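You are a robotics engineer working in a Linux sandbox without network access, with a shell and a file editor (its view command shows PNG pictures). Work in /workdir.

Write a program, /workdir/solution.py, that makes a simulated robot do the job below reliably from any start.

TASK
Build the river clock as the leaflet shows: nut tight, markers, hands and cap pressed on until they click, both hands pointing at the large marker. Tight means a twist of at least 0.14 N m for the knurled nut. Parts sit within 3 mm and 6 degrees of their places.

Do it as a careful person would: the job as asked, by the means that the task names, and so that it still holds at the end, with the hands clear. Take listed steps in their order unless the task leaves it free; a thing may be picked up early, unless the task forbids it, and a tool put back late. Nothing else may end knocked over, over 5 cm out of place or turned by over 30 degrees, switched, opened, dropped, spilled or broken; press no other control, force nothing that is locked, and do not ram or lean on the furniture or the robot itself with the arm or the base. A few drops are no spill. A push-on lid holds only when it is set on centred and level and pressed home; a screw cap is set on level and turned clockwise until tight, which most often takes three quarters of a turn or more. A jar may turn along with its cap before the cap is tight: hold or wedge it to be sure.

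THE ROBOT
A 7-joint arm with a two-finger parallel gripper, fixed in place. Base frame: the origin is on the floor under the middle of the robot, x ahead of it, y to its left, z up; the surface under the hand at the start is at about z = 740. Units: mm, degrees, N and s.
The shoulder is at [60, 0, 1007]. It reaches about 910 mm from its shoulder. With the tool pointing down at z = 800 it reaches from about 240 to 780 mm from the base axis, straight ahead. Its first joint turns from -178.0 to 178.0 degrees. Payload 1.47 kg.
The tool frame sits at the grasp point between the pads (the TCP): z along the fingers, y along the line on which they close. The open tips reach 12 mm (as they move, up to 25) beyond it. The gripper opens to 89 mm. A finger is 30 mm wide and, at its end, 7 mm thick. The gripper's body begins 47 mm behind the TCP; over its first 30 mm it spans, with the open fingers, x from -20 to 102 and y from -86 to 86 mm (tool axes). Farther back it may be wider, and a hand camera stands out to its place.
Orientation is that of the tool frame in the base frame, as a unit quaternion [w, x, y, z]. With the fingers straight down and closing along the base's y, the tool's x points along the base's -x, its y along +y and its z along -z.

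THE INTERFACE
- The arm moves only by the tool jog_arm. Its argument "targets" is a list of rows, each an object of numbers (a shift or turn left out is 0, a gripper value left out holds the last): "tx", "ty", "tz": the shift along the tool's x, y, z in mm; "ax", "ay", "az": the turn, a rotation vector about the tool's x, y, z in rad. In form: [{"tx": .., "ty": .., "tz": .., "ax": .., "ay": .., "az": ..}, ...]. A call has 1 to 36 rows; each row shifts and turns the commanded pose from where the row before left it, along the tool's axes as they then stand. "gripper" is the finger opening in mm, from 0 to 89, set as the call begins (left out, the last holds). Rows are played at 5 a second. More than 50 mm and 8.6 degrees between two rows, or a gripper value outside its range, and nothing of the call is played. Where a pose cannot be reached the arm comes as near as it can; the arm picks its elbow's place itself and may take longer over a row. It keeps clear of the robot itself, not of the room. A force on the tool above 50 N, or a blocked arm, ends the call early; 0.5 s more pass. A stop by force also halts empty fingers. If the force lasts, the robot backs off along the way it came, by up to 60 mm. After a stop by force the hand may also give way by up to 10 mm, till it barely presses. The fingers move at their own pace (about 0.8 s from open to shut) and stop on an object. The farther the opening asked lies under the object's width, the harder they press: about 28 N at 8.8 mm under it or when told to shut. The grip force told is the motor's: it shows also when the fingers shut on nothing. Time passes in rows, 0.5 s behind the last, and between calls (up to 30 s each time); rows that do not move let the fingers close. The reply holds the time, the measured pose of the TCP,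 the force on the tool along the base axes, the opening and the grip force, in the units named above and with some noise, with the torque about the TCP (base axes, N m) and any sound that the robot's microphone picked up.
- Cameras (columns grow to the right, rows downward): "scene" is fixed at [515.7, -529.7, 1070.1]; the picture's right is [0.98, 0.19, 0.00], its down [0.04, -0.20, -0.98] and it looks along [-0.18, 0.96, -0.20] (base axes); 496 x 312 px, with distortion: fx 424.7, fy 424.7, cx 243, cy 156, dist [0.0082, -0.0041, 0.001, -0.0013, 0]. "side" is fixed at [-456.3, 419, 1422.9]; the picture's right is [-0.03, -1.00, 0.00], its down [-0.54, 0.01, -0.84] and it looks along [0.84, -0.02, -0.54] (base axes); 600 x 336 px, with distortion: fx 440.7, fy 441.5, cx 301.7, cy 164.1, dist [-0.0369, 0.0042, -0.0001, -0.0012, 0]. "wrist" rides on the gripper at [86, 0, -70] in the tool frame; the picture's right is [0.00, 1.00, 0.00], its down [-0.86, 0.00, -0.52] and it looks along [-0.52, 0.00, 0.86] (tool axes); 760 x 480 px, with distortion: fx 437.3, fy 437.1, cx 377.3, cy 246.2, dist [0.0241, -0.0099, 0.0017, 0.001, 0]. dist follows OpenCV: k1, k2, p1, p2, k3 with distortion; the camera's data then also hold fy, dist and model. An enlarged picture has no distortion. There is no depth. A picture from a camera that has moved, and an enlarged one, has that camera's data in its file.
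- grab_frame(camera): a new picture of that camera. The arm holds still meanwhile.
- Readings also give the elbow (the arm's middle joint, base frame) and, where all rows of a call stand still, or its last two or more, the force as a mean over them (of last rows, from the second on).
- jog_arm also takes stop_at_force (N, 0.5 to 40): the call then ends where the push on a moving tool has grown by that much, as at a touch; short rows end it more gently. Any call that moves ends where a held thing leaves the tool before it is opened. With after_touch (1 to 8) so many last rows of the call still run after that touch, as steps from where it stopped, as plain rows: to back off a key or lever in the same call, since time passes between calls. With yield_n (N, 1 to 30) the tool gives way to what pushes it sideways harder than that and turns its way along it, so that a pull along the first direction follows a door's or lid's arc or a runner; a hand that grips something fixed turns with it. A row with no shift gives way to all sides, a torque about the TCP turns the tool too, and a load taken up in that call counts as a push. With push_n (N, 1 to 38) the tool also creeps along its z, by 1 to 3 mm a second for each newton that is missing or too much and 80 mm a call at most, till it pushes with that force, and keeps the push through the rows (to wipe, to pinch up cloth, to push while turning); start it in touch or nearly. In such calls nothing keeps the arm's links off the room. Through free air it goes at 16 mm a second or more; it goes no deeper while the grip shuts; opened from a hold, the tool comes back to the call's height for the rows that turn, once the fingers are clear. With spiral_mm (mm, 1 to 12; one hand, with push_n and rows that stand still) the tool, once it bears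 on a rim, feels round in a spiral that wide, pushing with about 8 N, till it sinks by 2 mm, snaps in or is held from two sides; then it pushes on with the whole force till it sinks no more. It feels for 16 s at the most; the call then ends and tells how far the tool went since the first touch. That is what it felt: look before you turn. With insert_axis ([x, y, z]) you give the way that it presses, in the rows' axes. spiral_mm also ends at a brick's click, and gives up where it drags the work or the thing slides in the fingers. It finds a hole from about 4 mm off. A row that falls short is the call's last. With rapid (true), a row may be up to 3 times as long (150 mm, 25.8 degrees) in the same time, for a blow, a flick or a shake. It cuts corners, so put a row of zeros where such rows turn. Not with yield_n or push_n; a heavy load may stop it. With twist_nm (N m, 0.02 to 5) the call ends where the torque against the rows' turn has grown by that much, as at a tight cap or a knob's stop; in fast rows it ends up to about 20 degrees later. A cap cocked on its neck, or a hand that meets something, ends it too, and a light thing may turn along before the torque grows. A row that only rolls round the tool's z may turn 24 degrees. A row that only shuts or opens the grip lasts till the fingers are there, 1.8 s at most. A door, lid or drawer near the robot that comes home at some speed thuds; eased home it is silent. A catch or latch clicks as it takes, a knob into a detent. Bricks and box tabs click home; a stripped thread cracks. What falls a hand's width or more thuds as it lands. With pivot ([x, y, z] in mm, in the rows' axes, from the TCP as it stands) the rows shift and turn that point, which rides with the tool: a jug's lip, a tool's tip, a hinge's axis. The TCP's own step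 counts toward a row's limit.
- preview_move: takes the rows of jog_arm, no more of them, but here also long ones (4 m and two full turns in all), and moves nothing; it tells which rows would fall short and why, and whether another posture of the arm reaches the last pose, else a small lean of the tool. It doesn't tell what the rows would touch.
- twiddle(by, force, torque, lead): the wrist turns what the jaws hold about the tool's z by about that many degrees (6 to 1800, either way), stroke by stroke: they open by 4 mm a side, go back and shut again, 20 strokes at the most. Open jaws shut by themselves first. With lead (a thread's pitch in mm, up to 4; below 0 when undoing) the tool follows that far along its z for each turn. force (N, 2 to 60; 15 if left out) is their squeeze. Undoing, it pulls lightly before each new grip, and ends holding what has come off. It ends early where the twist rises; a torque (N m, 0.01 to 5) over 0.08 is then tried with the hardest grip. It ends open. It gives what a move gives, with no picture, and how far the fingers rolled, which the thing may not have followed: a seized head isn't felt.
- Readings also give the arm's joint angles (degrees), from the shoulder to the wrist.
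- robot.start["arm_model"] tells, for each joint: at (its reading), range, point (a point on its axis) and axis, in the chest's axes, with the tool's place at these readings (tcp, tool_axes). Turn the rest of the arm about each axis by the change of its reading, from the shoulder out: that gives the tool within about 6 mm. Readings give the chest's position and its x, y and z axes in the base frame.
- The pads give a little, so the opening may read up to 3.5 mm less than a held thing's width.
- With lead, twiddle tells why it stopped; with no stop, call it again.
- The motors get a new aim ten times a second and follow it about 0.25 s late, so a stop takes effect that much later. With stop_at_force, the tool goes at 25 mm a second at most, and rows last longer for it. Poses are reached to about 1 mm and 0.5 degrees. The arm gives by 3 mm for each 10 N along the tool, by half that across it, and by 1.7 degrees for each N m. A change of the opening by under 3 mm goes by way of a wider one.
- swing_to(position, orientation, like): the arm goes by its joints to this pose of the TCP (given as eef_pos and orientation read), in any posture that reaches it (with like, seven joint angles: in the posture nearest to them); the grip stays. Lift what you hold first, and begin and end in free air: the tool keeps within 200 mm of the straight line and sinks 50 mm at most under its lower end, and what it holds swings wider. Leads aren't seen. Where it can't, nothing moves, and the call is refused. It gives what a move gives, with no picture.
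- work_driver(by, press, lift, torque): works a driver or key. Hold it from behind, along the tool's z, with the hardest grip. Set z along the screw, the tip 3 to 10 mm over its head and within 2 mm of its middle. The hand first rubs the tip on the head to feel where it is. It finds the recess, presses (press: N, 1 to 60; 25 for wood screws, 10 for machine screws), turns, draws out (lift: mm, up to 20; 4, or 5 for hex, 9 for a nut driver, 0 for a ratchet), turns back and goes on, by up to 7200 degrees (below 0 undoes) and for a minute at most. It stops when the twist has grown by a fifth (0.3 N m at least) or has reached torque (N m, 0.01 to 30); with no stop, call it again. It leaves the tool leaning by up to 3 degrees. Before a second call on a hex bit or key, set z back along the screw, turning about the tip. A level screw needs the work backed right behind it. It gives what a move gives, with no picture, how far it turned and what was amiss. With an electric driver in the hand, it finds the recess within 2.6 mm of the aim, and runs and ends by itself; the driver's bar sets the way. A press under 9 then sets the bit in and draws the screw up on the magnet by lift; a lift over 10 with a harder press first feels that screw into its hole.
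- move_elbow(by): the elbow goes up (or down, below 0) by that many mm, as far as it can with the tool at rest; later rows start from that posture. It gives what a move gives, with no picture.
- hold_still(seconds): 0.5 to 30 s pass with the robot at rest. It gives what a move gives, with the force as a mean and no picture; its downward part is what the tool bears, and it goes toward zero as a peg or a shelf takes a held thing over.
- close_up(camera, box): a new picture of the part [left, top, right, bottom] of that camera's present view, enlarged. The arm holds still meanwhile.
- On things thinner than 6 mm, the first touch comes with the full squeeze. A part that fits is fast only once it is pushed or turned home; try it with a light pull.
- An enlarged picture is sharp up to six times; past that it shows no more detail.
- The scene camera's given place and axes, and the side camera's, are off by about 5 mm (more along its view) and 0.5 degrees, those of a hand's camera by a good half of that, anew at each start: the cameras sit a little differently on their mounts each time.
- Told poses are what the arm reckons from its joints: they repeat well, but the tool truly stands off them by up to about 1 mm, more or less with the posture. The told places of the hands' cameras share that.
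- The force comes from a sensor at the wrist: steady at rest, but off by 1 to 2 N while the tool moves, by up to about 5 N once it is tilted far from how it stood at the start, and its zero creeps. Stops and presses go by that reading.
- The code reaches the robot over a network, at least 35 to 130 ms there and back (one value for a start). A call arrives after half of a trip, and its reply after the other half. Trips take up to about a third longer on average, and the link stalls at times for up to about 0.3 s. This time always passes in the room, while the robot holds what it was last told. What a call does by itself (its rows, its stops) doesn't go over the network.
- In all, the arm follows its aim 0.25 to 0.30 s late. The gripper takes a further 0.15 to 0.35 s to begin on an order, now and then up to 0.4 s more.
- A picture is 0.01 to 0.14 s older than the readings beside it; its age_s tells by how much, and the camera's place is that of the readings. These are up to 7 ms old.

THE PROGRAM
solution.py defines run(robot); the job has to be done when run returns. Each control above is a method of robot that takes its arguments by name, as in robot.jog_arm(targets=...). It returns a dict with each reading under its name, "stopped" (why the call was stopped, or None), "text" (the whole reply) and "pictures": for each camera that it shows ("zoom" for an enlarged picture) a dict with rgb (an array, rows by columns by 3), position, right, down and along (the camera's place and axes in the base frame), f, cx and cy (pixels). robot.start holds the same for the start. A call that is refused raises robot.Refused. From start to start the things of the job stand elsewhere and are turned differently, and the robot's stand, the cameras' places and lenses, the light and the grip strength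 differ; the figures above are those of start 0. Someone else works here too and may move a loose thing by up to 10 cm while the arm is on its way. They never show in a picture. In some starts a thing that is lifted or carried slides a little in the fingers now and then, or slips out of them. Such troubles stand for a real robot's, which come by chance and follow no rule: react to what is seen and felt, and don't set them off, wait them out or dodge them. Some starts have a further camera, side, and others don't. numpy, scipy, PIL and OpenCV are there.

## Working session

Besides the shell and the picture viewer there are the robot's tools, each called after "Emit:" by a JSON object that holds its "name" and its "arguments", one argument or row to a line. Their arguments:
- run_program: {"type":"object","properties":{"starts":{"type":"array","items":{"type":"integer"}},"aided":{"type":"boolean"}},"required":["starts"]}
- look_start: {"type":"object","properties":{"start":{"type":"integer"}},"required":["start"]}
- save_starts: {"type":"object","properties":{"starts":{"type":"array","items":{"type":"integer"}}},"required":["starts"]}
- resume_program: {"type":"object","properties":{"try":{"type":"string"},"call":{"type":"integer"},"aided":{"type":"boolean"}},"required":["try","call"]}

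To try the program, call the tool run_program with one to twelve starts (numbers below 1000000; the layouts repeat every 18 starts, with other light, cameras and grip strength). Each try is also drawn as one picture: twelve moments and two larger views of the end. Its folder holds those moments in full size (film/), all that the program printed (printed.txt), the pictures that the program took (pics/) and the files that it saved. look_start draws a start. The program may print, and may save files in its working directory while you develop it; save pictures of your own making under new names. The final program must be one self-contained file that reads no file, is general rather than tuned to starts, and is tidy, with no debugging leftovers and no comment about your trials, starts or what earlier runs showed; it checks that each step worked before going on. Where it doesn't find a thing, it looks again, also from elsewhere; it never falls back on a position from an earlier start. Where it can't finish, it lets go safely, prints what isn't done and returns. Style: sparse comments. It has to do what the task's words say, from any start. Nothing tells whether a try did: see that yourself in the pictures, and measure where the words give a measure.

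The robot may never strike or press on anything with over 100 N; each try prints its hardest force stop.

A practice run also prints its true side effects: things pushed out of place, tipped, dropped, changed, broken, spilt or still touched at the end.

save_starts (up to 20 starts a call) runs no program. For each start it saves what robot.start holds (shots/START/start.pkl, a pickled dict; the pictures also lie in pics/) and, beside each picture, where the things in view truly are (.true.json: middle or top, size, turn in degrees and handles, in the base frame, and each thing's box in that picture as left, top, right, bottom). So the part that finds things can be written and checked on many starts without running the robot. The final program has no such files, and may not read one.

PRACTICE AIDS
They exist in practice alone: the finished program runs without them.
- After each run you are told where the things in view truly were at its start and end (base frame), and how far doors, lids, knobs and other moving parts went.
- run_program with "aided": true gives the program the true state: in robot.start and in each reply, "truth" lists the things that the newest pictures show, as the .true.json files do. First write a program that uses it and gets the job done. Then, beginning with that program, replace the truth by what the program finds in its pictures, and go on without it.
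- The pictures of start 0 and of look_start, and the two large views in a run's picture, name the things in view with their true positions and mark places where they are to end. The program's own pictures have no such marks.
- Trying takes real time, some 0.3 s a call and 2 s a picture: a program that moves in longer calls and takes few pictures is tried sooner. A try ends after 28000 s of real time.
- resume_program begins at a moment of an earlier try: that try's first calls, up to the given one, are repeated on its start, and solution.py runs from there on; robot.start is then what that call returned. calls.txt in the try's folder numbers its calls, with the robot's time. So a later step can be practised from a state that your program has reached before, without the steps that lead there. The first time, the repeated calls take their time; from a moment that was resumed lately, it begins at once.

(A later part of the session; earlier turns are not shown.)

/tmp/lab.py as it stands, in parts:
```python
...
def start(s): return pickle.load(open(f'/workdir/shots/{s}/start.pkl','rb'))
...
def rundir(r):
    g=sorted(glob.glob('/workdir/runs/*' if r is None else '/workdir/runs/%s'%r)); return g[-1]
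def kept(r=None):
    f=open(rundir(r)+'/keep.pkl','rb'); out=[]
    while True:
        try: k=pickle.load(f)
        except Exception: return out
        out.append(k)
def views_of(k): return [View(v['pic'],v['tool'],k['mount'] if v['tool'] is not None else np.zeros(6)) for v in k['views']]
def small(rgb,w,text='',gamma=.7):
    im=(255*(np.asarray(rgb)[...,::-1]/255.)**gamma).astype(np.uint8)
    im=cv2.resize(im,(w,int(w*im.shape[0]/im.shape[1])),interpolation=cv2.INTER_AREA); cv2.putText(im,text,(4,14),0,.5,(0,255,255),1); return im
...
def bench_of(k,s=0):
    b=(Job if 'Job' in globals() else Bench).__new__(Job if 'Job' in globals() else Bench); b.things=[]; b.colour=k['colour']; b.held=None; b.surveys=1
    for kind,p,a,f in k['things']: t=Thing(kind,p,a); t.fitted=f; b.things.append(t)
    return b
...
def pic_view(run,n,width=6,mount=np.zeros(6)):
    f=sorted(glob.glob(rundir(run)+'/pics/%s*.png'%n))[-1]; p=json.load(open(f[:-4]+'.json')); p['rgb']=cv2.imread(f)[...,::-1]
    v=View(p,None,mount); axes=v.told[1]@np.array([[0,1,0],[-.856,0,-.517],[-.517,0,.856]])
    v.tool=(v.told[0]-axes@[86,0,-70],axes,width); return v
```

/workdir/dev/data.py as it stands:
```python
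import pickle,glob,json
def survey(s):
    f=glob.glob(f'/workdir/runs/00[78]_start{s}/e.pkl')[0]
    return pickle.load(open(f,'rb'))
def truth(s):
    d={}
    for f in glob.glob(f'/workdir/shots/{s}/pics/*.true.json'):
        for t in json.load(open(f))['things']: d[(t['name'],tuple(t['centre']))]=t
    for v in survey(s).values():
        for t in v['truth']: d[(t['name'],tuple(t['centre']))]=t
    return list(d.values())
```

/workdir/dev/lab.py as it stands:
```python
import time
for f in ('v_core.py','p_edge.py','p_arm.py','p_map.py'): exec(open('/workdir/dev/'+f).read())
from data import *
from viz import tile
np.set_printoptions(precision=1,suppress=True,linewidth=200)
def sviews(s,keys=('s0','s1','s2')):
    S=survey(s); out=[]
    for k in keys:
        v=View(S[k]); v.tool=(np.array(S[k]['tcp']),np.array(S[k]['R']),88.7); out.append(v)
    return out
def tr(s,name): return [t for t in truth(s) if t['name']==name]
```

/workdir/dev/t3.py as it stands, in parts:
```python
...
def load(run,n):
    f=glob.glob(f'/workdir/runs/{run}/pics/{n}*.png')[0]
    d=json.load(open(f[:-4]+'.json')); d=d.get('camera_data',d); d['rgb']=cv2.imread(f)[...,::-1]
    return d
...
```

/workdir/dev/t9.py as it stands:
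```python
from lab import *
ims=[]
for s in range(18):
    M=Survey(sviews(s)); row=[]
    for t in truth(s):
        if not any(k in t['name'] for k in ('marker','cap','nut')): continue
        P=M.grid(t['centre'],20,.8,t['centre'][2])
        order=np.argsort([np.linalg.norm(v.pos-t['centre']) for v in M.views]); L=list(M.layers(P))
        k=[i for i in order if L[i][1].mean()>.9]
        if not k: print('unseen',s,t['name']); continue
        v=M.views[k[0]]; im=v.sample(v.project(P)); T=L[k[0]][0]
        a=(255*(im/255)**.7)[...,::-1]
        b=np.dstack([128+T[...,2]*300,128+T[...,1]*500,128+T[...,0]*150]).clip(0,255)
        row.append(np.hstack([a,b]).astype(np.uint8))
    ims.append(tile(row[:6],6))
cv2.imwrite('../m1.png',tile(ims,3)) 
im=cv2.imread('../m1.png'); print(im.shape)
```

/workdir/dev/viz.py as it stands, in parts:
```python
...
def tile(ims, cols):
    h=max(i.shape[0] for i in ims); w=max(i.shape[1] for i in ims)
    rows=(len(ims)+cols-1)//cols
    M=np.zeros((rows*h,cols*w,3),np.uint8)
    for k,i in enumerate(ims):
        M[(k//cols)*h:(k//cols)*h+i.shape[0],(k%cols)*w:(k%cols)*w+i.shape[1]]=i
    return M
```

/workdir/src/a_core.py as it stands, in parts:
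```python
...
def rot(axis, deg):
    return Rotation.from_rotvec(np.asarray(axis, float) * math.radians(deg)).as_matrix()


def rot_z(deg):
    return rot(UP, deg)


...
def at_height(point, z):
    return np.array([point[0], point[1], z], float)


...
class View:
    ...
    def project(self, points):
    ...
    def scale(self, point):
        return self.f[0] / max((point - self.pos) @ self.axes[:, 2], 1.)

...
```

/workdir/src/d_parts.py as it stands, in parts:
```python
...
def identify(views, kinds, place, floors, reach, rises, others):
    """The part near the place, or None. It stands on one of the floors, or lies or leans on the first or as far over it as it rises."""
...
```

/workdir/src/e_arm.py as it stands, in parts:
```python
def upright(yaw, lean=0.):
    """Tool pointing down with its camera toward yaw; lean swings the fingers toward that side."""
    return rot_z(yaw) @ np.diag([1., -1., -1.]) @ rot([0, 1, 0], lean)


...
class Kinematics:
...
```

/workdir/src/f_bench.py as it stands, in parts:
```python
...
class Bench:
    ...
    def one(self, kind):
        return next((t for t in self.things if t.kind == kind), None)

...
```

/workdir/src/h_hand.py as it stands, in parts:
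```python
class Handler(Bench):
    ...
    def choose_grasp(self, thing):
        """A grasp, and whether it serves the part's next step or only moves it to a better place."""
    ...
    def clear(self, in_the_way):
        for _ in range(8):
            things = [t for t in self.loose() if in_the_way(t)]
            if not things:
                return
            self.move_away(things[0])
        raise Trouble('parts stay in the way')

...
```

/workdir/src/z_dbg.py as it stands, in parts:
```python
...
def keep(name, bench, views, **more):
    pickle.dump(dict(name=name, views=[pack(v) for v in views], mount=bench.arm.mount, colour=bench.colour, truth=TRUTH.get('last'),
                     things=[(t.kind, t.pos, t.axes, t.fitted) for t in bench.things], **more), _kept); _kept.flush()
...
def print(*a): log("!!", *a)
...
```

```bash
cd /workdir/src; cat e_arm.py; grep -l "Kin\|kin" t*.py
```

```text
def upright(yaw, lean=0.):
    """Tool pointing down with its camera toward yaw; lean swings the fingers toward that side."""
    return rot_z(yaw) @ np.diag([1., -1., -1.]) @ rot([0, 1, 0], lean)


def yaw_and_lean(axes):
    yaw = bearing(axes[:, 1]) + 90
    return yaw, math.degrees(math.atan2(axes[:, 2] @ heading(yaw), -axes[2, 2]))


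def sideways(yaw, dip, side):
    """Tool pointing along yaw, dipped, closing up and down; camera on its left (side 1) or right."""
    z = heading(yaw) * math.cos(math.radians(dip)) - UP * math.sin(math.radians(dip))
    x = side * heading(yaw + 90)
    return np.array([x, np.cross(z, x), z]).T


class Kinematics:
    def __init__(self, start):
        model = start['arm_model']
        chest, origin = np.array(start['chest axes'], float).T, np.array(start['chest position'], float)
        self.zero, self.limits = np.array(model['at'], float), np.array(model['range'], float)
        self.points = np.array(model['point']) @ chest.T + origin
        self.axes = unit(np.array(model['axis']) @ chest.T)
        self.tcp = chest @ model['tcp'] + origin
        self.tool = Rotation.from_matrix(chest @ np.array(model['tool_axes']).T).as_matrix()
        self.cross = [np.cross(np.eye(3), a) for a in self.axes]
        self.shoulder = self.points[1]

    def forward(self, joints):
        turn, shift, points, axes = np.eye(3), np.zeros(3), np.zeros((7, 3)), np.zeros((7, 3))
        for i, a in enumerate(np.radians(joints - self.zero)):
            points[i], axes[i], k = turn @ self.points[i] + shift, turn @ self.axes[i], self.cross[i]
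            turn = turn @ (np.eye(3) + math.sin(a) * k + (1 - math.cos(a)) * k @ k)
            shift = points[i] - turn @ self.points[i]
        return turn @ self.tcp + shift, turn @ self.tool, points, axes

    def solve(self, pos, axes, seed):
        """Joint angles near the seed with the elbow up, or None."""
        joints = np.array(seed, float)
        for step in range(45):
            p, r, points, directions = self.forward(joints)
            error = np.r_[(pos - p) / 300, Rotation.from_matrix(axes @ r.T).as_rotvec()]
            if step > 8 and np.abs(error).max() < 1e-3:
                return joints
            jac = np.vstack([np.cross(directions, p - points).T / 300, directions.T])
            inverse = jac.T @ np.linalg.inv(jac @ jac.T + 1e-4 * np.eye(6))
            change = inverse @ error
            if step < 12:
                change -= (np.eye(7) - inverse @ jac)[2] * math.radians(joints[2]) * .7
            change *= min(1., .4 / max(np.abs(change).max(), 1e-9))
            joints = np.clip(joints + np.degrees(change), self.limits[:, 0] + 6, self.limits[:, 1] - 6)
        return None

    def azimuth(self, pos):
        return bearing(pos - self.shoulder)

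    def posture(self, pos, axes):
        azimuth = self.azimuth(pos - 200 * axes[:, 2])
        if abs(axes[2, 1]) < .5:
            return self.solve(pos, axes, [azimuth, 10, 0, 100, 0, 60, wrap(azimuth - yaw_and_lean(axes)[0])])
        across = wrap(bearing(axes[:, 2]) - azimuth)
        side = np.sign(np.cross(axes[:, 2], axes[:, 0])[2])
        return self.solve(pos, axes, [azimuth, 30, 0, 130, math.copysign(180 - abs(across), across), 75, 80 * side])

    def margin(self, poses):
        """How far the joints stay from their limits and from a stretched elbow along a path."""
        joints, least = self.posture(*poses[0]), 99
        for pose in poses[1:]:
            before, joints = joints, None if joints is None else self.solve(*pose, joints)
            if joints is None or np.abs(joints - before).max() > 45:
                return -1
            least = min(least, *(joints - self.limits[:, 0]), *(self.limits[:, 1] - joints), joints[3] - 30)
        return least

    def reaches(self, pos, axes):
        return self.posture(pos + 20 * heading(self.azimuth(pos)), axes) is not None


class Arm:
    def __init__(self, robot):
        self.robot, self.kin = robot, Kinematics(robot.start)
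        self.mount = np.zeros(6)
        self.sounds = ''
        self.read(robot.start)
        self.aim = self.pos, self.axes
        self.zero()
        self.lens = self.look()
        self.lens_place = (self.lens.pos - self.pos) @ self.axes, self.axes.T @ self.lens.axes

    def read(self, reply):
        w, x, y, z = reply['orientation']
        self.pos, self.axes = np.array(reply['eef_pos'], float), Rotation.from_quat([x, y, z, w]).as_matrix()
        self.force = np.array(reply.get('mean force', reply['wrist_force']), float)
        self.torque = np.array(reply['torque'], float)
        self.width, self.joints = reply['grip_width'], np.array(reply['joint angles'], float)
        self.sounds += str(reply.get('heard') or '')
        self.reply = reply

    def zero(self):
        """Count forces and sounds from now."""
        self.unloaded, self.sounds = (self.force, self.torque), ''

    @property
    def push(self):
        return self.force[2] - self.unloaded[0][2]

    @property
    def twist(self):
        return self.torque[2] - self.unloaded[1][2]

    def snapped(self):
        return self.sounds.rfind('snap') > self.sounds.rfind('pop')

    def rows(self, poses, step, turn):
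        rows, (p, r) = [], self.aim
        for pos, axes in poses:
            spin = Rotation.from_matrix(r.T @ axes).as_rotvec()
            n = max(1, math.ceil(max(np.linalg.norm(pos - p) / step, np.degrees(np.linalg.norm(spin)) / turn)))
            for _ in range(n):
                rows.append(dict(zip(('tx', 'ty', 'tz', 'ax', 'ay', 'az'), map(float, np.r_[(pos - p) @ r, spin] / n))))
                r = r @ Rotation.from_rotvec(spin / n).as_matrix()
            p = pos
        return rows, (np.array(p, float), r)

    def jog(self, poses, step=45., turn=8.5, rest=0, **options):
        """Straight lines through the poses; False if the arm stopped or fell short."""
        rows, self.aim = self.rows(poses, step, turn)
        rows += [{'tx': 0.}] * rest
        for first in range(0, len(rows), 36):
            self.read(self.robot.jog_arm(targets=rows[first:first + 36], **options))
            if self.reply['stopped'] or 'out of reach' in self.reply['text']:
                self.aim = self.pos, self.axes
                return False
        return True

    def feel(self, poses, force, step=4., **options):
        """Go down through the poses until something lasting is in the way; gives how far short the tool stays."""
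        self.zero()
        end = poses[-1][0][2]
        for _ in range(3):
            before = self.pos[2]
            ahead = [pose for pose in poses[:-1] if pose[0][2] < before] + poses[-1:]
            if (self.jog(ahead, step, stop_at_force=force, **options) or 'force' not in str(self.reply['stopped'])
                    or self.push > 1.5 or before - self.pos[2] < 1 or self.pos[2] < end + 3.5):
                break
        return self.pos[2] - end

    def can_follow(self, poses):
        reply = self.robot.preview_move(targets=self.rows(poses, 500, 90)[0])
        return 'every row is in reach' in reply['text']

    def roll(self, angle, lead=0., turn=24., **options):
        """Turn about the fingers, anticlockwise from above, following a thread of that pitch."""
        pos, axes = self.aim
        angles = np.linspace(0, angle, 1 + math.ceil(abs(angle) / 23.5))[1:]
        return self.jog([(pos - axes[:, 2] * lead * a / 360, axes @ rot_z(-a)) for a in angles], turn=turn, **options)

    def true_up(self):
        """In free air: let the reckoned aim follow the readings, as the robot's own aim drifts from it."""
        pos, axes = self.aim
        drift = Rotation.from_matrix(self.axes @ axes.T).as_rotvec(degrees=True)
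        self.aim = pos + .7 * (self.pos - pos), rot(drift, .4) @ axes

    def move(self, pos, axes=None, **options):
        return self.jog([(np.array(pos, float), self.aim[1] if axes is None else axes)], **options)

    def rise(self, height, **options):
        return self.move(self.aim[0] + height * UP, **options)

    def grip(self, width, rest=1):
        self.jog([], rest=rest, gripper=float(np.clip(width, 0, 89)))
        return self.width

    def swing(self, pos, axes):
        joints = self.kin.posture(pos, axes)
        if joints is None:
            return False
        x, y, z, w = Rotation.from_matrix(axes).as_quat()
        try:
            self.read(self.robot.swing_to(position=[float(v) for v in pos], orientation=[float(v) for v in (w, x, y, z)],
                                          like=[float(v) for v in joints]))
        except self.robot.Refused:
            return False
        self.aim = self.pos, self.axes
        return not self.reply['stopped']

    def look(self):
        return View(self.robot.grab_frame(camera='wrist')['pictures']['wrist'], (self.pos, self.axes, self.width), self.mount)

    def close_up(self, point, half):
        """Enlarged picture that holds a ball of that radius round the point."""
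        lens = self.lens
        lens.told = self.pos + self.axes @ self.lens_place[0], self.axes @ self.lens_place[1]
        lens.correct(self.mount)
        span = np.minimum(np.array([lens.size[0] / lens.size[1], 1.]) * half * lens.scale(point), lens.size / 2)
        centre = np.clip(lens.project(point), span, lens.size - span)
        return self.enlarge(centre, span)

    def enlarge(self, centre, span):
        reply = self.robot.close_up(camera='wrist', box=[int(round(v)) for v in np.r_[centre - span, centre + span]])
        return View(reply['pictures']['zoom'], (self.pos, self.axes, self.width), self.mount)
t1.py
t10.py
t11.py
t15.py
t19.py
t2.py
t22.py
t23.py
t24.py
t25.py
t27.py
t3.py
t30.py
t6.py
t7.py
t9.py
```

```bash
cd /workdir/src; cat t9.py; cat >> lab.py <<'E'
import types
def fake(k, s):
    b=bench_of(k); st=start(100+(s-100)%18); b.arm=types.SimpleNamespace(kin=Kinematics(st), aim=(np.array([450,200,900.]),upright(30)), pos=np.array([450,200,900.]), mount=k['mount'], width=40); b.blanks=[]; b.keep_out=np.zeros((0,3)); return b
E
cat > t31.py <<'E'
from lab import *
K=kept('054_start207'); k=[k for k in K if k['name']=='locate large marker'][2]
b=fake(k,207); 
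for t in b.things: print(t.kind,t.pos,t.fitted)
m=b.one('large marker')
for mid in ([481.1,227.8,748.6],[481.8,227.7,748.9]):
  for a in (85,88,90,92,95):
    m.axes=rot_z(a)@rot([0,1,0],73); m.pos=np.array(mid)-8.5*m.axes[:,2]
    print(a,b.choose_grasp(m))
E
python3 t31.py
```

```text
from t8 import *
from multiprocessing import Pool
import os
jigs=pickle.load(open('../dev/jigs.pkl','rb'))
np.set_printoptions(precision=0)
NAMES={'clock face':'face','clock movement':'movement','drilled block':'block','knurled nut':'nut'}
def gained(v,k):
    v.rgb=np.clip(v.rgb*k,0,255).astype(np.float32); v.tone=cv2.GaussianBlur(np.log(v.rgb+20),(0,0),.8); return v
def check(case):
    name,V,T=case; s=int(name.split('start')[-1])%18; cv2.setNumThreads(1)
    if level: k=level/(np.exp(bench_colour(V[1])[0])-4); V=[gained(v,k) for v in V]
    b=Bench.__new__(Bench); b.things=[Thing('jig',at_height(jigs[s][1],752),rot_z(jigs[s][2]))]; b.surveys=1; b.blanks=[]
    b.arm=Arm.__new__(Arm); b.arm.kin=Kinematics(start(s))
    S=Survey(V); b.map_fixtures(S); b.map_parts(S)
    T=[t for t in T if t['name']!='drying rest']; out=[]
    for t in b.things:
        if t.kind in('jig','leaflet'): continue
        c=min(T,key=lambda c:apart(foot(c),t.pos)); d=apart(foot(c),t.pos)
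        ok=d<10 and (NAMES.get(c['name'],c['name'])==t.kind or t.kind=='stud' and ('marker' in c['name'] or 'cap' in c['name']))
        if ok: T.remove(c)
        if not ok: out.append('F:'+t.kind)
        elif t.kind in HANDS and abs(wrap(t.yaw-c['yaw']-90))>10: out.append('YAW')
    return ' '.join([name[-7:]]+out+['MISS '+c['name'] for c in T if c['name']!='leaflet']+['free<500']*(len(b.free)<500)+['noleaf']*(not b.one('leaflet')))
if __name__=='__main__':
  for level in map(float,sys.argv[1:]):
    C=list(cases())+[('start21',[pic_view('024_start21',n,88.7) for n in('004','007','009')],old_truth(3))]*(level==0)
    print('level',level,*Pool(os.cpu_count()).map(check,C),sep=' | ')
face [378.2 350.4 770. ] True
jig [377.9 350.3 751.7] True
leaflet [527.5 412.8 740. ] False
block [449.5 118.8 740. ] False
hour hand [576.1 247.5 740. ] False
minute hand [657.5 191.5 740. ] False
cap [496.8 181.8 741.4] False
movement [377.9 350.2 751.7] True
rest [214.7 456.5 740. ] False
washer [378.1 351.4 783.7] True
nut [377.5 351.2 785.7] True
small marker [421.  305.7 776.9] True
small marker [333.3 307.8 777.1] True
small marker [334.6 394.9 777.1] True
large marker [554.2 167.8 748.6] False
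85 (Grasp(pos=array([482.4, 242.7, 766.8]), yaw=85.0, lean=0, width=16, opening=29, squeeze=0), True)
88 (Grasp(pos=array([481.6, 242.8, 766.8]), yaw=88.0, lean=0, width=16, opening=29, squeeze=0), True)
90 (Grasp(pos=array([481.1, 242.8, 766.8]), yaw=89.99999999999999, lean=0, width=16, opening=29, squeeze=0), True)
92 (Grasp(pos=array([480.6, 242.8, 766.8]), yaw=92.0, lean=0, width=16, opening=29, squeeze=0), True)
95 (Grasp(pos=array([479.8, 242.7, 766.8]), yaw=95.0, lean=0, width=16, opening=29, squeeze=0), True)
85 (Grasp(pos=array([483.1, 242.6, 767.1]), yaw=85.0, lean=0, width=16, opening=29, squeeze=0), True)
88 (Grasp(pos=array([482.3, 242.7, 767.1]), yaw=88.0, lean=0, width=16, opening=29, squeeze=0), True)
90 (Grasp(pos=array([481.8, 242.7, 767.1]), yaw=89.99999999999999, lean=0, width=16, opening=29, squeeze=0), True)
92 (Grasp(pos=array([481.3, 242.7, 767.1]), yaw=92.0, lean=0, width=16, opening=29, squeeze=0), True)
95 (Grasp(pos=array([480.5, 242.6, 767.1]), yaw=95.0, lean=0, width=16, opening=29, squeeze=0), True)
```

```bash
cd /workdir/src; cat b_edge.py; cat > t30.py <<'E'
from lab import *
K=kept('054_start207'); mount=K[-1]['mount']
rng=np.random.default_rng(0)
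_refine=refine; R=[]
def refine(views,thing,at_rest):
    a=thing.axes[:,2].copy(); s=_refine(views,thing,at_rest); R.append('%s %d %s->%s %s %.2f'%(thing.kind[:5],at_rest,a.round(2),thing.axes[:,2].round(2),thing.middle,s)); return s
np.set_printoptions(precision=2)
for pair,p in ((('329','331'),[480.7,235.2,748.5]),(('347','349'),[481.9,228.6,748.5])):
  for i in range(4):
    V=[pic_view('053_start207',n,40,mount+rng.normal(size=6)*[.1,.1,.1,.02,.02,.02]) for n in pair]; R.clear()
    t=identify(V,['large marker','cap'],np.array(p)+rng.normal(size=3)*[1,1,0],[740.],12,np.arange(0,13,3),[])
    print(pair,t.kind,t.middle,t.axes[:,2].round(2), t.lies, t.leans)
    if i==0: print(*R,sep='\n')
E
python3 t30.py
```

```text
# Edge models are rows of a point and the edge's direction there.

def line(a, b, spacing):
    a, b = np.array(a, float), np.array(b, float)
    n = max(2, int(np.linalg.norm(b - a) / spacing))
    return np.hstack([a + (b - a) * ((np.arange(n) + .5) / n)[:, None], np.tile(unit(b - a), (n, 1))])


def chain(corners, z, spacing):
    return np.vstack([line((*a, z), (*b, z), spacing) for a, b in zip(corners, corners[1:])])


def ring(radius, z, spacing=.7, centre=(0., 0.)):
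    a = np.linspace(0, 2 * np.pi, max(10, int(6 * radius / spacing)), endpoint=False)
    c, s = np.cos(a), np.sin(a)
    return np.stack([centre[0] + radius * c, centre[1] + radius * s, 0 * a + z, -s, c, 0 * a], 1)


def placed(edges, pos, axes):
    return np.hstack([edges[:, :3] @ axes.T + pos, edges[:, 3:] @ axes.T])


def turned(sections, extra=(), spacing=.7):
    """The edges that an eye sees of a part made of (radius, bottom, top) cylinders."""
    def model(eye):
        edges = list(extra)
        for radius, low, high in sections:
            edges += [ring(radius, z, spacing) for z in (low, high)]
            if math.hypot(*eye[:2]) > 2 * radius:
                for side in (-1, 1):
                    foot = radius * heading(bearing(eye) + side * math.degrees(math.acos(radius / math.hypot(*eye[:2]))))
                    edges.append(line(foot + low * UP, foot + high * UP, spacing))
        edges = np.vstack(edges)
        points = edges[:, :3]
        rays = eye - points + 1e-6
        nearest = -(points[:, :2] * rays[:, :2]).sum(1) / (rays[:, :2] ** 2).sum(1)
        seen = np.ones(len(edges), bool)
        for radius, low, high in sections:
            ends = np.sort([(z - points[:, 2]) / rays[:, 2] for z in (low + .05, high - .05)], axis=0).clip(0, 1)
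            closest = points + np.clip(nearest, *ends)[:, None] * rays
            seen &= (ends[1] <= ends[0]) | (np.hypot(*closest[:, :2].T) > radius - .01)
        return edges[seen]
    return model


def find_edges(view, edges, reach):
    """For each model point: the picture's edge across it, the normal there and the edge's strength."""
    pixels = view.project(edges[:, :3])
    along = view.project(edges[:, :3] + .2 * edges[:, 3:]) - pixels + 1e-9
    normals = unit(along[:, ::-1] * [1, -1])
    span = max(reach * view.scale(edges[:, :3].mean(0)), 1.5)
    steps = np.arange(-math.ceil(2 * span) - 4, math.ceil(2 * span) + 5) / 2
    strip = view.sample(pixels[:, None] + steps[:, None] * normals[:, None], view.tone)
    strength = np.linalg.norm(ndimage.gaussian_filter1d(strip, 1.5, axis=1, order=1), axis=2)
    peak = (strength >= np.roll(strength, 1, 1)) & (strength > np.roll(strength, -1, 1)) & (np.abs(steps) <= span)
    best = np.clip(np.argmax(peak * np.sqrt(strength) * np.exp(-(steps / span) ** 2), 1), 1, len(steps) - 2)
    rows = np.arange(len(edges))
    low, top, high = (strength[rows, best + k] for k in (-1, 0, 1))
    offset = steps[best] + .25 * np.clip((high - low) / np.maximum(2 * top - low - high, 1e-9), -1, 1)
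    return pixels + offset[:, None] * normals, normals, top * peak[rows, best] * view.inside(pixels, 3)


Fit = namedtuple('Fit', 'pos axes share')


def fit_edges(views, model, pos, axes, spread, reaches=(2.5, 1.2, .6, .4), frame=np.eye(3)):
    """Shift and turn a model, by about spread (mm and degrees along frame), onto the edges in the pictures."""
    spread = np.array(spread, float)
    free = np.eye(6)[spread > 0] * spread

    def pose(x):
        change = x @ free
        return pos + frame @ change[:3], rot(frame @ change[3:], 1) @ axes

    x = np.zeros(len(free))
    for reach in reaches:
        p, r = pose(x)
        marks = []
        for view in views:
            edges = model((view.pos - p) @ r)
            found, normals, strength = find_edges(view, placed(edges, p, r), reach)
            weight = np.sqrt(np.minimum(strength / (np.percentile(strength, 60) + 1e-6), 1))
            marks.append((view, edges[:, :3], found, normals / view.scale(p), weight, strength))

        def offsets(y):
            q, s = pose(y)
            return np.concatenate([((v.project(e @ s.T + q) - f) * n).sum(1) for v, e, f, n, _, _ in marks])

        weights = np.concatenate([m[4] for m in marks])
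        x = least_squares(lambda y: np.r_[offsets(y) * weights, y * reach / 4], x, loss='cauchy', f_scale=reach / 4, max_nfev=8).x
    strength = np.concatenate([m[5] for m in marks])
    grain = max(.25, .7 / views[0].scale(pos))
    good = (np.abs(offsets(x)) < grain) * ramp(strength, .004, .012)
    return Fit(*pose(x), float(good.mean()))
('329', '331') large marker [481.04 227.66 748.39] [0.01 0.94 0.35] True False

('329', '331') large marker [481.13 227.66 748.17] [0.01 0.94 0.35] True False
('329', '331') large marker [481.11 227.96 748.66] [0.   0.94 0.35] True False
('329', '331') large marker [481.19 227.95 748.86] [0.   0.94 0.35] True False
('347', '349') large marker [481.86 228.32 748.55] [ 0.  0. -1.] False False

('347', '349') large marker [481.72 227.71 748.82] [-0.    0.94  0.35] True False
('347', '349') large marker [481.82 227.65 749.13] [-0.01  0.94  0.35] True False
('347', '349') large marker [481.72 227.69 748.9 ] [-0.01  0.94  0.35] True False
```

```bash
cd /workdir/src; cat > t30.py <<'E'
import lab
from lab import *
K=kept('054_start207'); mount=K[-1]['mount']
rng=np.random.default_rng(0)
_refine=refine; R=[]
def refine(views,thing,at_rest):
    a=thing.axes[:,2].copy(); s=_refine(views,thing,at_rest); R.append('   %s %d %s->%s %s %.2f'%(thing.kind[:5],at_rest,a.round(2),thing.axes[:,2].round(2),thing.middle,s)); return s
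lab.refine=refine
np.set_printoptions(precision=2)
for pair,p in ((('329','331'),[480.7,235.2,748.5]),(('347','349'),[481.9,228.6,748.5])):
  for i in range(4):
    V=[pic_view('053_start207',n,40,mount+rng.normal(size=6)*[.1,.1,.1,.02,.02,.02]) for n in pair]; R.clear()
    t=identify(V,['large marker','cap'],np.array(p)+rng.normal(size=3)*[1,1,0],[740.],12,np.arange(0,13,3),[])
    print(pair,t.kind,t.middle,t.axes[:,2].round(2), t.lies, t.leans)
    if i==0: print(*R,sep='\n')
E
python3 t30.py; cat t24.py t25.py | head -50; for s in 182 185 187 190; do echo == $s; grep "^!!\|DROPPED\|STEP" ../runs/052_start$s/log.txt | cut -c1-100 | uniq -c | tr '\n' '|' | sed 's/  */ /g'; echo; done
```

```text
('329', '331') large marker [481.04 227.66 748.39] [0.01 0.94 0.35] True False
   large 1 [0. 1. 0.]->[0.01 1.   0.  ] [481.25 228.11 748.66] 0.71
   large 1 [ 0.  0. -1.]->[ 0.  0. -1.] [481.27 228.7  748.47] 0.80
   large 1 [0. 0. 1.]->[0. 0. 1.] [480.98 230.52 746.5 ] 0.75
   large 0 [0.15 0.85 0.5 ]->[0.01 0.94 0.35] [481.04 227.66 748.39] 0.81
   large 0 [0.   0.64 0.77]->[0.04 0.72 0.69] [481.1  227.54 748.59] 0.76
   cap 1 [ 0.  0. -1.]->[ 0.  0. -1.] [480.52 227.19 745.05] 0.83
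   cap 1 [0. 0. 1.]->[0. 0. 1.] [479.6  227.71 743.75] 0.80
   cap 1 [0.5  0.87 0.  ]->[0.53 0.85 0.  ] [481.39 227.44 745.78] 0.82
('329', '331') large marker [481.13 227.66 748.17] [0.01 0.94 0.35] True False
('329', '331') large marker [481.11 227.96 748.66] [0.   0.94 0.35] True False
('329', '331') large marker [481.19 227.95 748.86] [0.   0.94 0.35] True False
('347', '349') large marker [481.86 228.32 748.55] [ 0.  0. -1.] False False
   large 1 [0. 1. 0.]->[0.02 1.   0.  ] [481.78 227.74 748.32] 0.75
   large 1 [ 0.  0. -1.]->[ 0.  0. -1.] [481.86 228.32 748.55] 0.85
   large 1 [0. 0. 1.]->[0. 0. 1.] [481.61 230.21 746.49] 0.77
   large 0 [0.17 0.95 0.26]->[0.01 0.94 0.34] [481.51 227.46 748.69] 0.00
   large 0 [ 0.17 -0.3   0.94]->[ 0.26 -0.32  0.91] [481.5  228.95 747.18] 0.00
   cap 1 [ 0.  0. -1.]->[ 0.  0. -1.] [479.9  228.52 742.9 ] 0.84
   cap 1 [0. 0. 1.]->[0. 0. 1.] [480.24 226.92 744.45] 0.80
   cap 1 [-0.26 -0.97  0.  ]->[-0.31 -0.95  0.  ] [480.9  228.16 745.98] 0.86
('347', '349') large marker [481.72 227.71 748.82] [-0.    0.94  0.35] True False
('347', '349') large marker [481.82 227.65 749.13] [-0.01  0.94  0.35] True False
('347', '349') large marker [481.72 227.69 748.9 ] [-0.01  0.94  0.35] True False
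from t22 import *
import builtins
tilt=lambda th: math.degrees(math.acos(np.clip(th.axes[2,2],-1,1)))
_refine=refine; LOG=[]
def refine(views,thing,at_rest):
    r=_refine(views,thing,at_rest); LOG.append((thing,r,at_rest)); return r
identify.__globals__['refine']=refine
seen=set()
for run in sys.argv[2:]:
    for i,k in enumerate(kept(run)):
        if not k['name'].startswith('locate'): continue
        kind=k['name'][7:]; kinds=STUDS if kind in STUDS+('stud',) else (kind,)
        if not any(w in kinds[0] for w in sys.argv[1].split(',')): continue
        V=views_of(k); b=bench_of(k); g=Thing(kind,*k['guess']); p=g.middle; t=true_of(k,kinds,p)
        key=(run,kinds,tuple((p[:2]/5).round()))
        if key in seen: continue
        seen.add(key); g.pos+=[1.5,-1,0]; LOG.clear(); t0=time.time()
        r=b.locate(g,V); e=[x for x in LOG if x[0].pos is g.pos]
        ok=r and bool(t) and g.kind==NAMES[t['name']] and min(abs(tilt(g)-t['tilt']),abs(180-tilt(g)-t['tilt'])+99*(kind not in('nut','washer')))<10 and (t['tilt']>3 or (abs(g.pos[2]-t['foot_top_z'][0])<3.8 and apart(g.pos,foot(t))<3))
        print('ok ' if ok else 'BAD' if t else 'FP ' if r else 'non',run[2:].replace('_start','/'),i,t and (t['name'][:7],t['tilt'],t['foot_top_z'][0]),'|',r and '%s t%.0f z%.1f sh%.2f %s'%(g.kind[:7],tilt(g),g.pos[2],e[0][1],'R'*e[0][2]),'%.0fs'%(time.time()-t0),flush=True)
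from t22 import *
from multiprocessing import Pool
NAMES['clock face']='face'; NAMES['drilled block']='block'
def check(a):
    run,i=a; cv2.setNumThreads(1)
    k=kept(run)[i]; V=views_of(k); b=bench_of(k); b.blanks=[]
    S=Survey(V); out=[]
    m=b.one('movement')
    if not (m and m.fitted):
        sc,pos,yaw=S.find(PATTERNS['movement'],at_height(b.one('jig').spot(70,0),TABLE+18),520,5)
        t=[t for t in k['truth'] or [] if t['name']=='clock movement']
        pass
    b.map_fixtures(S); b.map_parts(S)
    T=[t for t in k['truth'] or [] if t['name'] in NAMES]
    for t in T:
        if t['tilt']>3:
            near=[x for x in b.things if x.kind in SHAPES and apart(x.middle,np.array(t['centre']))<35]
            out.append('TILT %s %s %.0f -> %s'%(t['name'],t['centre'],t['tilt'],[(x.kind,int(apart(x.middle,np.array(t['centre'])))) for x in near]))
    return '%s %d '%(run,i)+' | '.join(out)+' || '+','.join(x.kind[:4] for x in b.things if not x.fitted and x.kind in SHAPES)
if __name__=='__main__':
    C=[(r,i) for r in sys.argv[1:] for i,k in enumerate(kept(r)) if k['name']=='survey']
    print(len(C))
    for l in Pool(2).imap(check,C): print(l,flush=True)
== 182
 1 * STEP OK survey| 1 * DROPPED movement 3 14| 1 !! movement: dropped| 1 * STEP OK movement| 1 * STEP OK face| 1 * DROPPED washer 20 24| 1 !! washer: dropped| 3 !! washer: the fingers missed the washer| 1 * STEP FAILED washer 4 attempts at the washer failed| 1 * DROPPED nut 1 22| 1 !! nut: dropped| 1 * STEP OK nut| 1 * DROPPED marker at 3 6 8| 1 !! marker at 3: dropped| 1 * STEP OK marker at 3| 1 * DROPPED marker at 6 8 14| 1 !! marker at 6: dropped| 1 * STEP OK marker at 6| 4 !! marker at 9: no small marker could be found and taken| 1 * STEP FAILED marker at 9 4 attempts at the marker at 9 failed| 1 *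 DROPPED marker at 12 6 21| 1 !! marker at 12: dropped| 1 * STEP OK marker at 12| 1 * DROPPED hour hand 3 18| 1 !! hour hand: dropped| 1 * STEP OK hour hand| 1 * DROPPED minute hand 1 14| 1 !! minute hand: dropped| 1 * STEP OK minute hand| 1 * DROPPED cap 2 19| 1 !! cap: dropped| 1 * STEP OK cap| 1 !! The clock is built.|
== 185
 1 * STEP OK survey| 1 * DROPPED movement 5 17| 1 !! movement: dropped| 1 * STEP OK movement| 1 * STEP OK face| 1 * DROPPED washer 12 21| 1 !! washer: dropped| 1 !! washer: no washer could be found and taken| 2 !! washer: the arm stopped on its way: out of reach| 1 * STEP FAILED washer 4 attempts at the washer failed| 1 * DROPPED nut 9 20| 1 !! nut: dropped| 1 * STEP OK nut| 1 * DROPPED marker at 3 9 14| 1 !! marker at 3: dropped| 1 * STEP OK marker at 3| 1 * DROPPED marker at 6 3 13| 1 !! marker at 6: dropped| 1 * STEP OK marker at 6| 4 !! marker at 9: no small marker could be found and taken| 1 * STEP FAILED marker at 9 4 attempts at the marker at 9 failed| 1 * DROPPED marker at 12 0 14| 1 !! marker at 12: dropped| 1 * STEP OK marker at 12| 1 * DROPPED hour hand 15 17| 1 !! hour hand: dropped| 3 !! hour hand: no hour hand could be found and taken| 1 * STEP FAILED hour hand 4 attempts at the hour hand failed| 1 * DROPPED minute hand 0 23| 1 !! minute hand: dropped| 1 * STEP OK minute hand| 1 * DROPPED cap 11 14| 1 !! cap: dropped| 3 !! cap: no cap could be found and taken| 1 * STEP FAILED cap 4 attempts at the cap failed| 1 !! The clock is built.|
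== 187
 1 * STEP OK survey| 1 * DROPPED movement 11 15| 1 !! movement: dropped| 1 * STEP OK movement| 1 * STEP OK face| 1 * DROPPED washer 7 21| 1 !! washer: dropped| 1 !! washer: the washer slipped out of the fingers| 1 * STEP OK washer| 1 * DROPPED nut 19 28| 1 !! nut: dropped| 3 !! nut: no nut could be found and taken| 1 * STEP FAILED nut 4 attempts at the nut failed| 1 * DROPPED marker at 3 1 13| 1 !! marker at 3: dropped| 1 * STEP OK marker at 3| 1 * DROPPED marker at 6 3 4| 1 !! marker at 6: dropped| 1 !! marker at 6: the small marker came loose again| 1 !! marker at 6: the fingers met something beside the small marker| 1 * STEP OK marker at 6| 1 * DROPPED marker at 9 5 10| 1 !! marker at 9: dropped| 1 * STEP OK marker at 9| 1 * DROPPED marker at 12 5 13| 1 !! marker at 12: dropped| 3 !! marker at 12: no large marker could be found and taken| 1 * STEP FAILED marker at 12 4 attempts at the marker at 12 failed| 1 !! hour hand: the fingers missed the hour hand| 1 * DROPPED hour hand 1 14| 1 !! hour hand: dropped| 1 * STEP OK hour hand| 1 * DROPPED minute hand 6 21| 1 !! minute hand: dropped| 1 !! minute hand: the arm stopped on its way: stopped in row 10: the held thing left the tool; the com| 1 * STEP OK minute hand| 1 * DROPPED cap 14 16| 1 !! cap: dropped| 3 !! cap: the fingers missed the cap| 1 * STEP FAILED cap 4 attempts at the cap failed| 1 !! The clock is built.|
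== 190
 1 * STEP OK survey| 1 * DROPPED movement 3 12| 1 !! movement: dropped| 1 * STEP OK movement| 1 * STEP OK face| 1 * DROPPED washer 6 21| 1 !! washer: dropped| 1 !! washer: the arm stopped on its way: stopped in row 10: the held thing left the tool; the commande| 2 !! washer: the washer cannot be taken where it is| 1 * STEP FAILED washer 4 attempts at the washer failed| 1 * DROPPED nut 15 21| 1 !! nut: dropped| 1 * STEP OK nut| 1 * DROPPED marker at 3 9 15| 1 !! marker at 3: dropped| 1 * STEP OK marker at 3| 1 * DROPPED marker at 6 6 12| 1 !! marker at 6: dropped| 1 * STEP OK marker at 6| 1 * DROPPED marker at 9 7 23| 1 !! marker at 9: dropped| 1 * STEP OK marker at 9| 1 * DROPPED marker at 12 7 14| 1 !! marker at 12: dropped| 1 * STEP OK marker at 12| 1 * DROPPED hour hand 14 15| 1 !! hour hand: dropped| 1 !! hour hand: no hour hand could be found and taken| 1 !! hour hand: the fingers missed the hour hand| 1 !! hour hand: the hour hand cannot be taken where it is| 1 * STEP FAILED hour hand 4 attempts at the hour hand failed| 1 * DROPPED minute hand 12 14| 1 !! minute hand: dropped| 1 !! minute hand: the fingers missed the minute hand| 1 * STEP OK minute hand| 1 * DROPPED cap 1 14| 1 !! cap: dropped| 1 * STEP OK cap| 1 !! The clock is built.|
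```

```bash
cd /workdir/src; awk '/DROPPED marker at 6/,/STEP FAILED marker at 9/' ../runs/052_start182/log.txt | grep -v "^ #" | cut -c1-150 | head -120
```

```text
* DROPPED marker at 6 8 14
!! marker at 6: dropped
parts 4.0s
    jig 485.5,314.8,751.6 yaw -45.0  fitted
    face 485.7,314.9,770.0 yaw -45.8  fitted
    movement 485.4,315.6,751.6 yaw -45.4  fitted
    rest 339.5,469.4,740.0 yaw -57.0  
    nut 485.4,315.6,785.6 yaw 0.0  fitted
    small marker 528.8,270.3,776.7 yaw -18.4  fitted
    leaflet 599.9,420.3,740.0 yaw -45.9  
    block 611.9,30.3,740.0 yaw 136.8  
    washer 484.9,289.3,784.0 yaw 0.0  
    hour hand 716.6,156.9,740.0 yaw 58.7  
    minute hand 807.3,68.9,740.0 yaw 82.6  
    cap 655.6,84.8,740.5 yaw 0.0  
    large marker 508.2,58.2,740.1 yaw 0.0  
    stud 496.9,161.3,740.0 yaw 0.0  
    stud 1050.9,29.3,740.0 yaw 0.0  
* tilted small hour marker [496.0, 161.0, 746.0] 90 [738.0, 755.0]
* face True 485.76,314.79,770.02 -45.79 [8] TRUE-est -0.7,0.4,-0.0 yaw -46.0 tilt 0
* locate True small marker 496.9,153.2,747.0 85.1 axis 0.1,1.0,0.0 TRUE-est -0.9,7.8,-9.0 yaw -5.0 tilt 90
* hold small marker -1.2,0.0,20.5 slide,turn 1.1,0.0 TRUE-est 0.5,7.9,-9.0 yaw -5.0 tilt 90
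* took small marker 497.0,154.7,767.1 yaw 85 lean 0 w 12/25
* locate True small marker 558.9,167.0,746.1 17.1 axis 1.0,0.3,0.0 TRUE-est 7.1,3.0,-9.1 yaw -72.0 tilt 90
* hold small marker -23.6,0.0,20.7 slide,turn 0.5,0.0 TRUE-est 7.0,2.4,-9.1 yaw -73.0 tilt 90
* took small marker 581.4,173.9,766.2 yaw 17 lean 0 w 12/25
* locate True small marker 486.3,248.5,784.6 0.0 axis 0.0,0.0,1.0 TRUE-est -1.3,-0.5,-0.6 yaw 34.0 tilt 0
* hold small marker -0.1,0.0,34.5 slide,turn 0.5,0.0 TRUE-est -1.1,-0.8,-0.6 yaw 34.0 tilt 0
* took small marker 486.3,248.5,819.2 yaw 30 lean 0 w 12/25
* hold small marker -0.1,0.0,34.5 slide,turn 1.1,0.0 TRUE-est -0.6,-0.7,-0.3 yaw 48.0 tilt 0
* lowered -0.0 snap
* seated True small marker 0.1,-0.5,-1.1 yaw-90 -76.3 face -45.8 0.64 TRUE-est -0.3,-0.6,-0.7 yaw 48.0 tilt 0
* STEP OK marker at 6
* face True 485.84,314.96,769.76 -45.28 [8] TRUE-est -0.7,0.2,0.2 yaw -45.0 tilt 0
* locate False stud 1050.9,29.3,740.0 0.0 axis 0.0,0.0,1.0 
parts 5.0s
    jig 485.5,314.8,751.6 yaw -45.0  fitted
    face 485.8,315.0,769.8 yaw -45.3  fitted
    movement 485.4,315.6,751.6 yaw -45.4  fitted
    rest 339.5,469.4,740.0 yaw -57.0  
    nut 485.4,315.6,785.6 yaw 0.0  fitted
    small marker 528.8,270.3,776.7 yaw -18.4  fitted
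    small marker 441.3,271.6,776.7 yaw 13.7  fitted
    leaflet 599.9,418.3,740.0 yaw -46.4  
    block 611.9,30.3,740.0 yaw 136.8  
    washer 486.9,291.3,783.8 yaw 0.0  
    hour hand 716.6,156.3,740.0 yaw 61.2  
    minute hand 807.9,67.6,740.0 yaw 84.6  
    cap 655.6,84.8,740.5 yaw 0.0  
    large marker 508.2,58.2,740.1 yaw 0.0  
    stud 618.9,59.3,740.0 yaw 0.0  
* locate False stud 618.9,59.3,740.0 0.0 axis 0.0,0.0,1.0 
parts 5.2s
    jig 485.5,314.8,751.6 yaw -45.0  fitted
    face 485.8,315.0,769.8 yaw -45.3  fitted
    movement 485.4,315.6,751.6 yaw -45.4  fitted
    rest 339.5,469.4,740.0 yaw -57.0  
    nut 485.4,315.6,785.6 yaw 0.0  fitted
    small marker 528.8,270.3,776.7 yaw -18.4  fitted
    small marker 441.3,271.6,776.7 yaw 13.7  fitted
    leaflet 599.9,418.3,740.0 yaw -45.9  
    block 611.9,30.3,740.0 yaw 136.8  
    washer 252.9,197.3,740.0 yaw 0.0  
    hour hand 716.6,156.3,740.0 yaw 61.2  
    minute hand 807.9,68.3,740.0 yaw 83.3  
    cap 655.6,84.8,740.5 yaw 0.0  
    large marker 508.2,58.2,740.1 yaw 0.0  
    stud 674.9,5.3,740.0 yaw 0.0  
* locate False small marker 485.4,315.6,783.6 45.0 axis 0.0,0.0,1.0 TRUE-est 42.6,-44.6,-7.6 yaw -170.0 tilt 0
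* locate False stud 674.9,5.3,740.0 0.0 axis 0.0,0.0,1.0 
parts 4.0s
    jig 485.5,314.8,751.6 yaw -45.0  fitted
    face 485.8,315.0,769.8 yaw -45.3  fitted
    movement 485.4,315.6,751.6 yaw -45.4  fitted
    rest 339.5,469.4,740.0 yaw -57.0  
    nut 485.4,315.6,785.6 yaw 0.0  fitted
    small marker 528.8,270.3,776.7 yaw -18.4  fitted
    small marker 441.3,271.6,776.7 yaw 13.7  fitted
    leaflet 599.9,420.3,740.0 yaw -45.9  
    block 611.9,30.3,740.0 yaw 136.8  
    washer 486.9,289.3,783.8 yaw 0.0  
    hour hand 716.6,156.9,740.0 yaw 58.7  
    minute hand 807.9,68.9,740.0 yaw 84.0  
    large marker 508.2,58.2,740.1 yaw 0.0  
    cap 655.6,84.8,740.5 yaw 0.0  
parts 5.0s
    jig 485.5,314.8,751.6 yaw -45.0  fitted
    face 485.8,315.0,769.8 yaw -45.3  fitted
    movement 485.4,315.6,751.6 yaw -45.4  fitted
    rest 339.5,469.4,740.0 yaw -57.0  
    nut 485.4,315.6,785.6 yaw 0.0  fitted
    small marker 528.8,270.3,776.7 yaw -18.4  fitted
    small marker 441.3,271.6,776.7 yaw 13.7  fitted
    leaflet 599.9,418.3,740.0 yaw -46.4  
    block 611.9,30.3,740.0 yaw 136.8  
    washer 486.9,291.3,783.8 yaw 0.0  
    hour hand 716.6,156.3,740.0 yaw 62.0  
    minute hand 807.9,67.6,740.0 yaw 84.6  
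    stud 654.9,85.3,740.0 yaw 0.0  
    stud 506.9,57.3,740.0 yaw 0.0  
    stud 648.9,29.3,740.0 yaw 0.0  
* locate True large marker 508.2,58.1,740.0 0.0 axis 0.0,0.0,1.0 TRUE-est -1.2,-0.1,0.0 yaw 108.0 tilt 0
* locate False stud 648.9,29.3,740.0 0.0 axis 0.0,0.0,1.0 
parts 5.9s
    jig 485.5,314.8,751.6 yaw -45.0  fitted
    face 485.8,315.0,769.8 yaw -45.3  fitted
    movement 485.4,315.6,751.6 yaw -45.4  fitted
    rest 339.5,469.4,740.0 yaw -57.0  
    nut 485.4,315.6,785.6 yaw 0.0  fitted
    small marker 528.8,270.3,776.7 yaw -18.4  fitted
    small marker 441.3,271.6,776.7 yaw 13.7  fitted
    leaflet 599.9,420.3,740.0 yaw -46.4  
    block 611.9,30.3,740.0 yaw 136.8  
    washer 484.9,293.3,783.8 yaw 0.0  
    hour hand 716.6,156.9,740.0 yaw 60.3  
    minute hand 807.9,68.3,740.0 yaw 84.0  
    stud 654.9,85.3,740.0 yaw 0.0  
    large marker 508.2,58.1,740.0 yaw 0.0  
    stud 678.9,1.3,740.0 yaw 0.0  
!! marker at 9: no small marker could be found and taken
```

```bash
cd /workdir/src; cat > t32.py <<'E'
from lab import *
def crop(v,P,half=110,w=380,text=''):
    u=v.project(np.array(P,float)); h=half*v.scale(np.array(P,float))
    M=np.array([[w/(2*h),0,w/2-u[0]*w/(2*h)],[0,w/(2*h),w/2-u[1]*w/(2*h)]])
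    return small(cv2.warpAffine(v.rgb,M,(w,w),flags=cv2.INTER_CUBIC).clip(0,255),w,text)
if __name__=='__main__':
    for s in (182,185,187,190):
        K=kept('052_start%d'%s)
        print(s,[(i,k['name'][:11]) for i,k in enumerate(K) if k['name']=='survey'].__len__(), ' '.join('%d:%d'%(i,sum(t[3] for t in k['things'])) for i,k in enumerate(K) if k['name']=='survey'))
E
python3 t32.py; ls -la ../runs/052*/keep.pkl; free -g | head -2
```

```text
182 40 0:0 4:1 12:3 15:3 18:3 20:3 26:3 34:4 36:4 39:4 50:5 60:6 62:6 65:6 66:6 69:6 70:6 73:6 75:6 78:6 80:6 82:6 83:6 85:6 87:6 90:6 91:6 94:6 95:6 98:6 100:6 103:6 105:6 107:6 110:6 122:7 133:8 141:9 144:9 147:9
185 78 0:0 4:1 14:3 17:3 19:3 22:3 23:3 24:3 25:3 27:3 30:3 32:3 36:3 39:3 49:4 56:5 60:5 67:6 71:6 75:6 79:6 83:6 84:6 89:6 93:6 97:6 101:6 105:6 106:6 111:6 115:6 119:6 123:6 127:6 128:6 133:6 137:6 140:6 143:6 147:6 150:6 162:7 165:7 167:7 168:7 169:7 171:7 172:7 175:7 176:7 178:7 179:7 181:7 182:7 185:7 187:7 188:7 189:7 191:7 195:7 205:8 209:8 212:8 215:8 218:8 221:8 222:8 227:8 230:8 233:8 236:8 239:8 240:8 245:8 248:8 251:8 254:8 257:8
187 55 0:0 4:1 14:3 19:3 24:4 27:4 29:4 31:4 32:4 34:4 35:4 38:4 40:4 42:4 43:4 45:4 46:4 49:4 51:4 53:4 54:4 56:4 61:4 70:5 72:5 74:5 79:5 81:5 88:6 90:6 97:7 100:7 102:7 105:7 107:7 109:7 110:7 113:7 115:7 118:7 120:7 122:7 123:7 126:7 128:7 131:7 133:7 135:7 138:7 144:7 153:8 157:8 166:9 171:9 174:9
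190 27 0:0 4:1 14:3 18:3 21:3 27:3 37:4 46:5 57:6 68:7 70:7 78:8 81:8 83:8 85:8 86:8 87:8 88:8 91:8 93:8 95:8 98:8 100:8 102:8 109:8 112:8 123:9
-rw-r--r-- 1 agent agent 342989432 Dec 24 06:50 ../runs/052_start182/keep.pkl
-rw-r--r-- 1 agent agent 624542221 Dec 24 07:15 ../runs/052_start185/keep.pkl
-rw-r--r-- 1 agent agent 414215859 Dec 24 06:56 ../runs/052_start187/keep.pkl
-rw-r--r-- 1 agent agent 273952268 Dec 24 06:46 ../runs/052_start190/keep.pkl
               total        used        free      shared  buff/cache   available
Mem:               3           0           1           0           2           3
```

```bash
cd /workdir/src; df -h /workdir | tail -1; du -sh ../runs; cat >> lab.py <<'E'
import os
def index(r):
    d=rundir(r); p=d+'/keep.idx'
    if not os.path.exists(p):
        f=open(d+'/keep.pkl','rb'); out=[]
        while True:
            at=f.tell()
            try: k=pickle.load(f)
            except Exception: break
            out.append(dict(at=at,name=k['name'],things=k['things'],truth=k['truth'],guess=k.get('guess')))
        pickle.dump(out,open(p,'wb'))
    return pickle.load(open(p,'rb'))
def case(r,i):
    f=open(rundir(r)+'/keep.pkl','rb'); f.seek(index(r)[i]['at']); return pickle.load(f)
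def crop(v,P,half=110,w=380,text=''):
    u=v.project(np.array(P,float)); h=half*v.scale(np.array(P,float))
    M=np.array([[w/(2*h),0,w/2-u[0]*w/(2*h)],[0,w/(2*h),w/2-u[1]*w/(2*h)]])
    return small(cv2.warpAffine(v.rgb,M,(w,w),flags=cv2.INTER_CUBIC).clip(0,255),w,text)
def save(ims,cols,name='m1'): cv2.imwrite('/workdir/%s.png'%name,tile(ims,cols))
E
cat > t32.py <<'E'
from lab import *
ims=[]
for s,i in ((182,62),(185,19),(185,67),(187,29),(187,100),(190,18),(185,215),(185,167)):
    k=case('052_start%d'%s,i); b=bench_of(k); V=views_of(k); P=at_height(b.one('jig').pos,784)
    if i==215: P=np.array([234,529,746.])
    for v in V[1:]: ims.append(crop(v,P,140,390,'%d/%d'%(s,i)))
save(ims,4)
E
python3 t32.py
```

```text
/dev/vda        252G   17G   65G  20% /
15G	../runs
```

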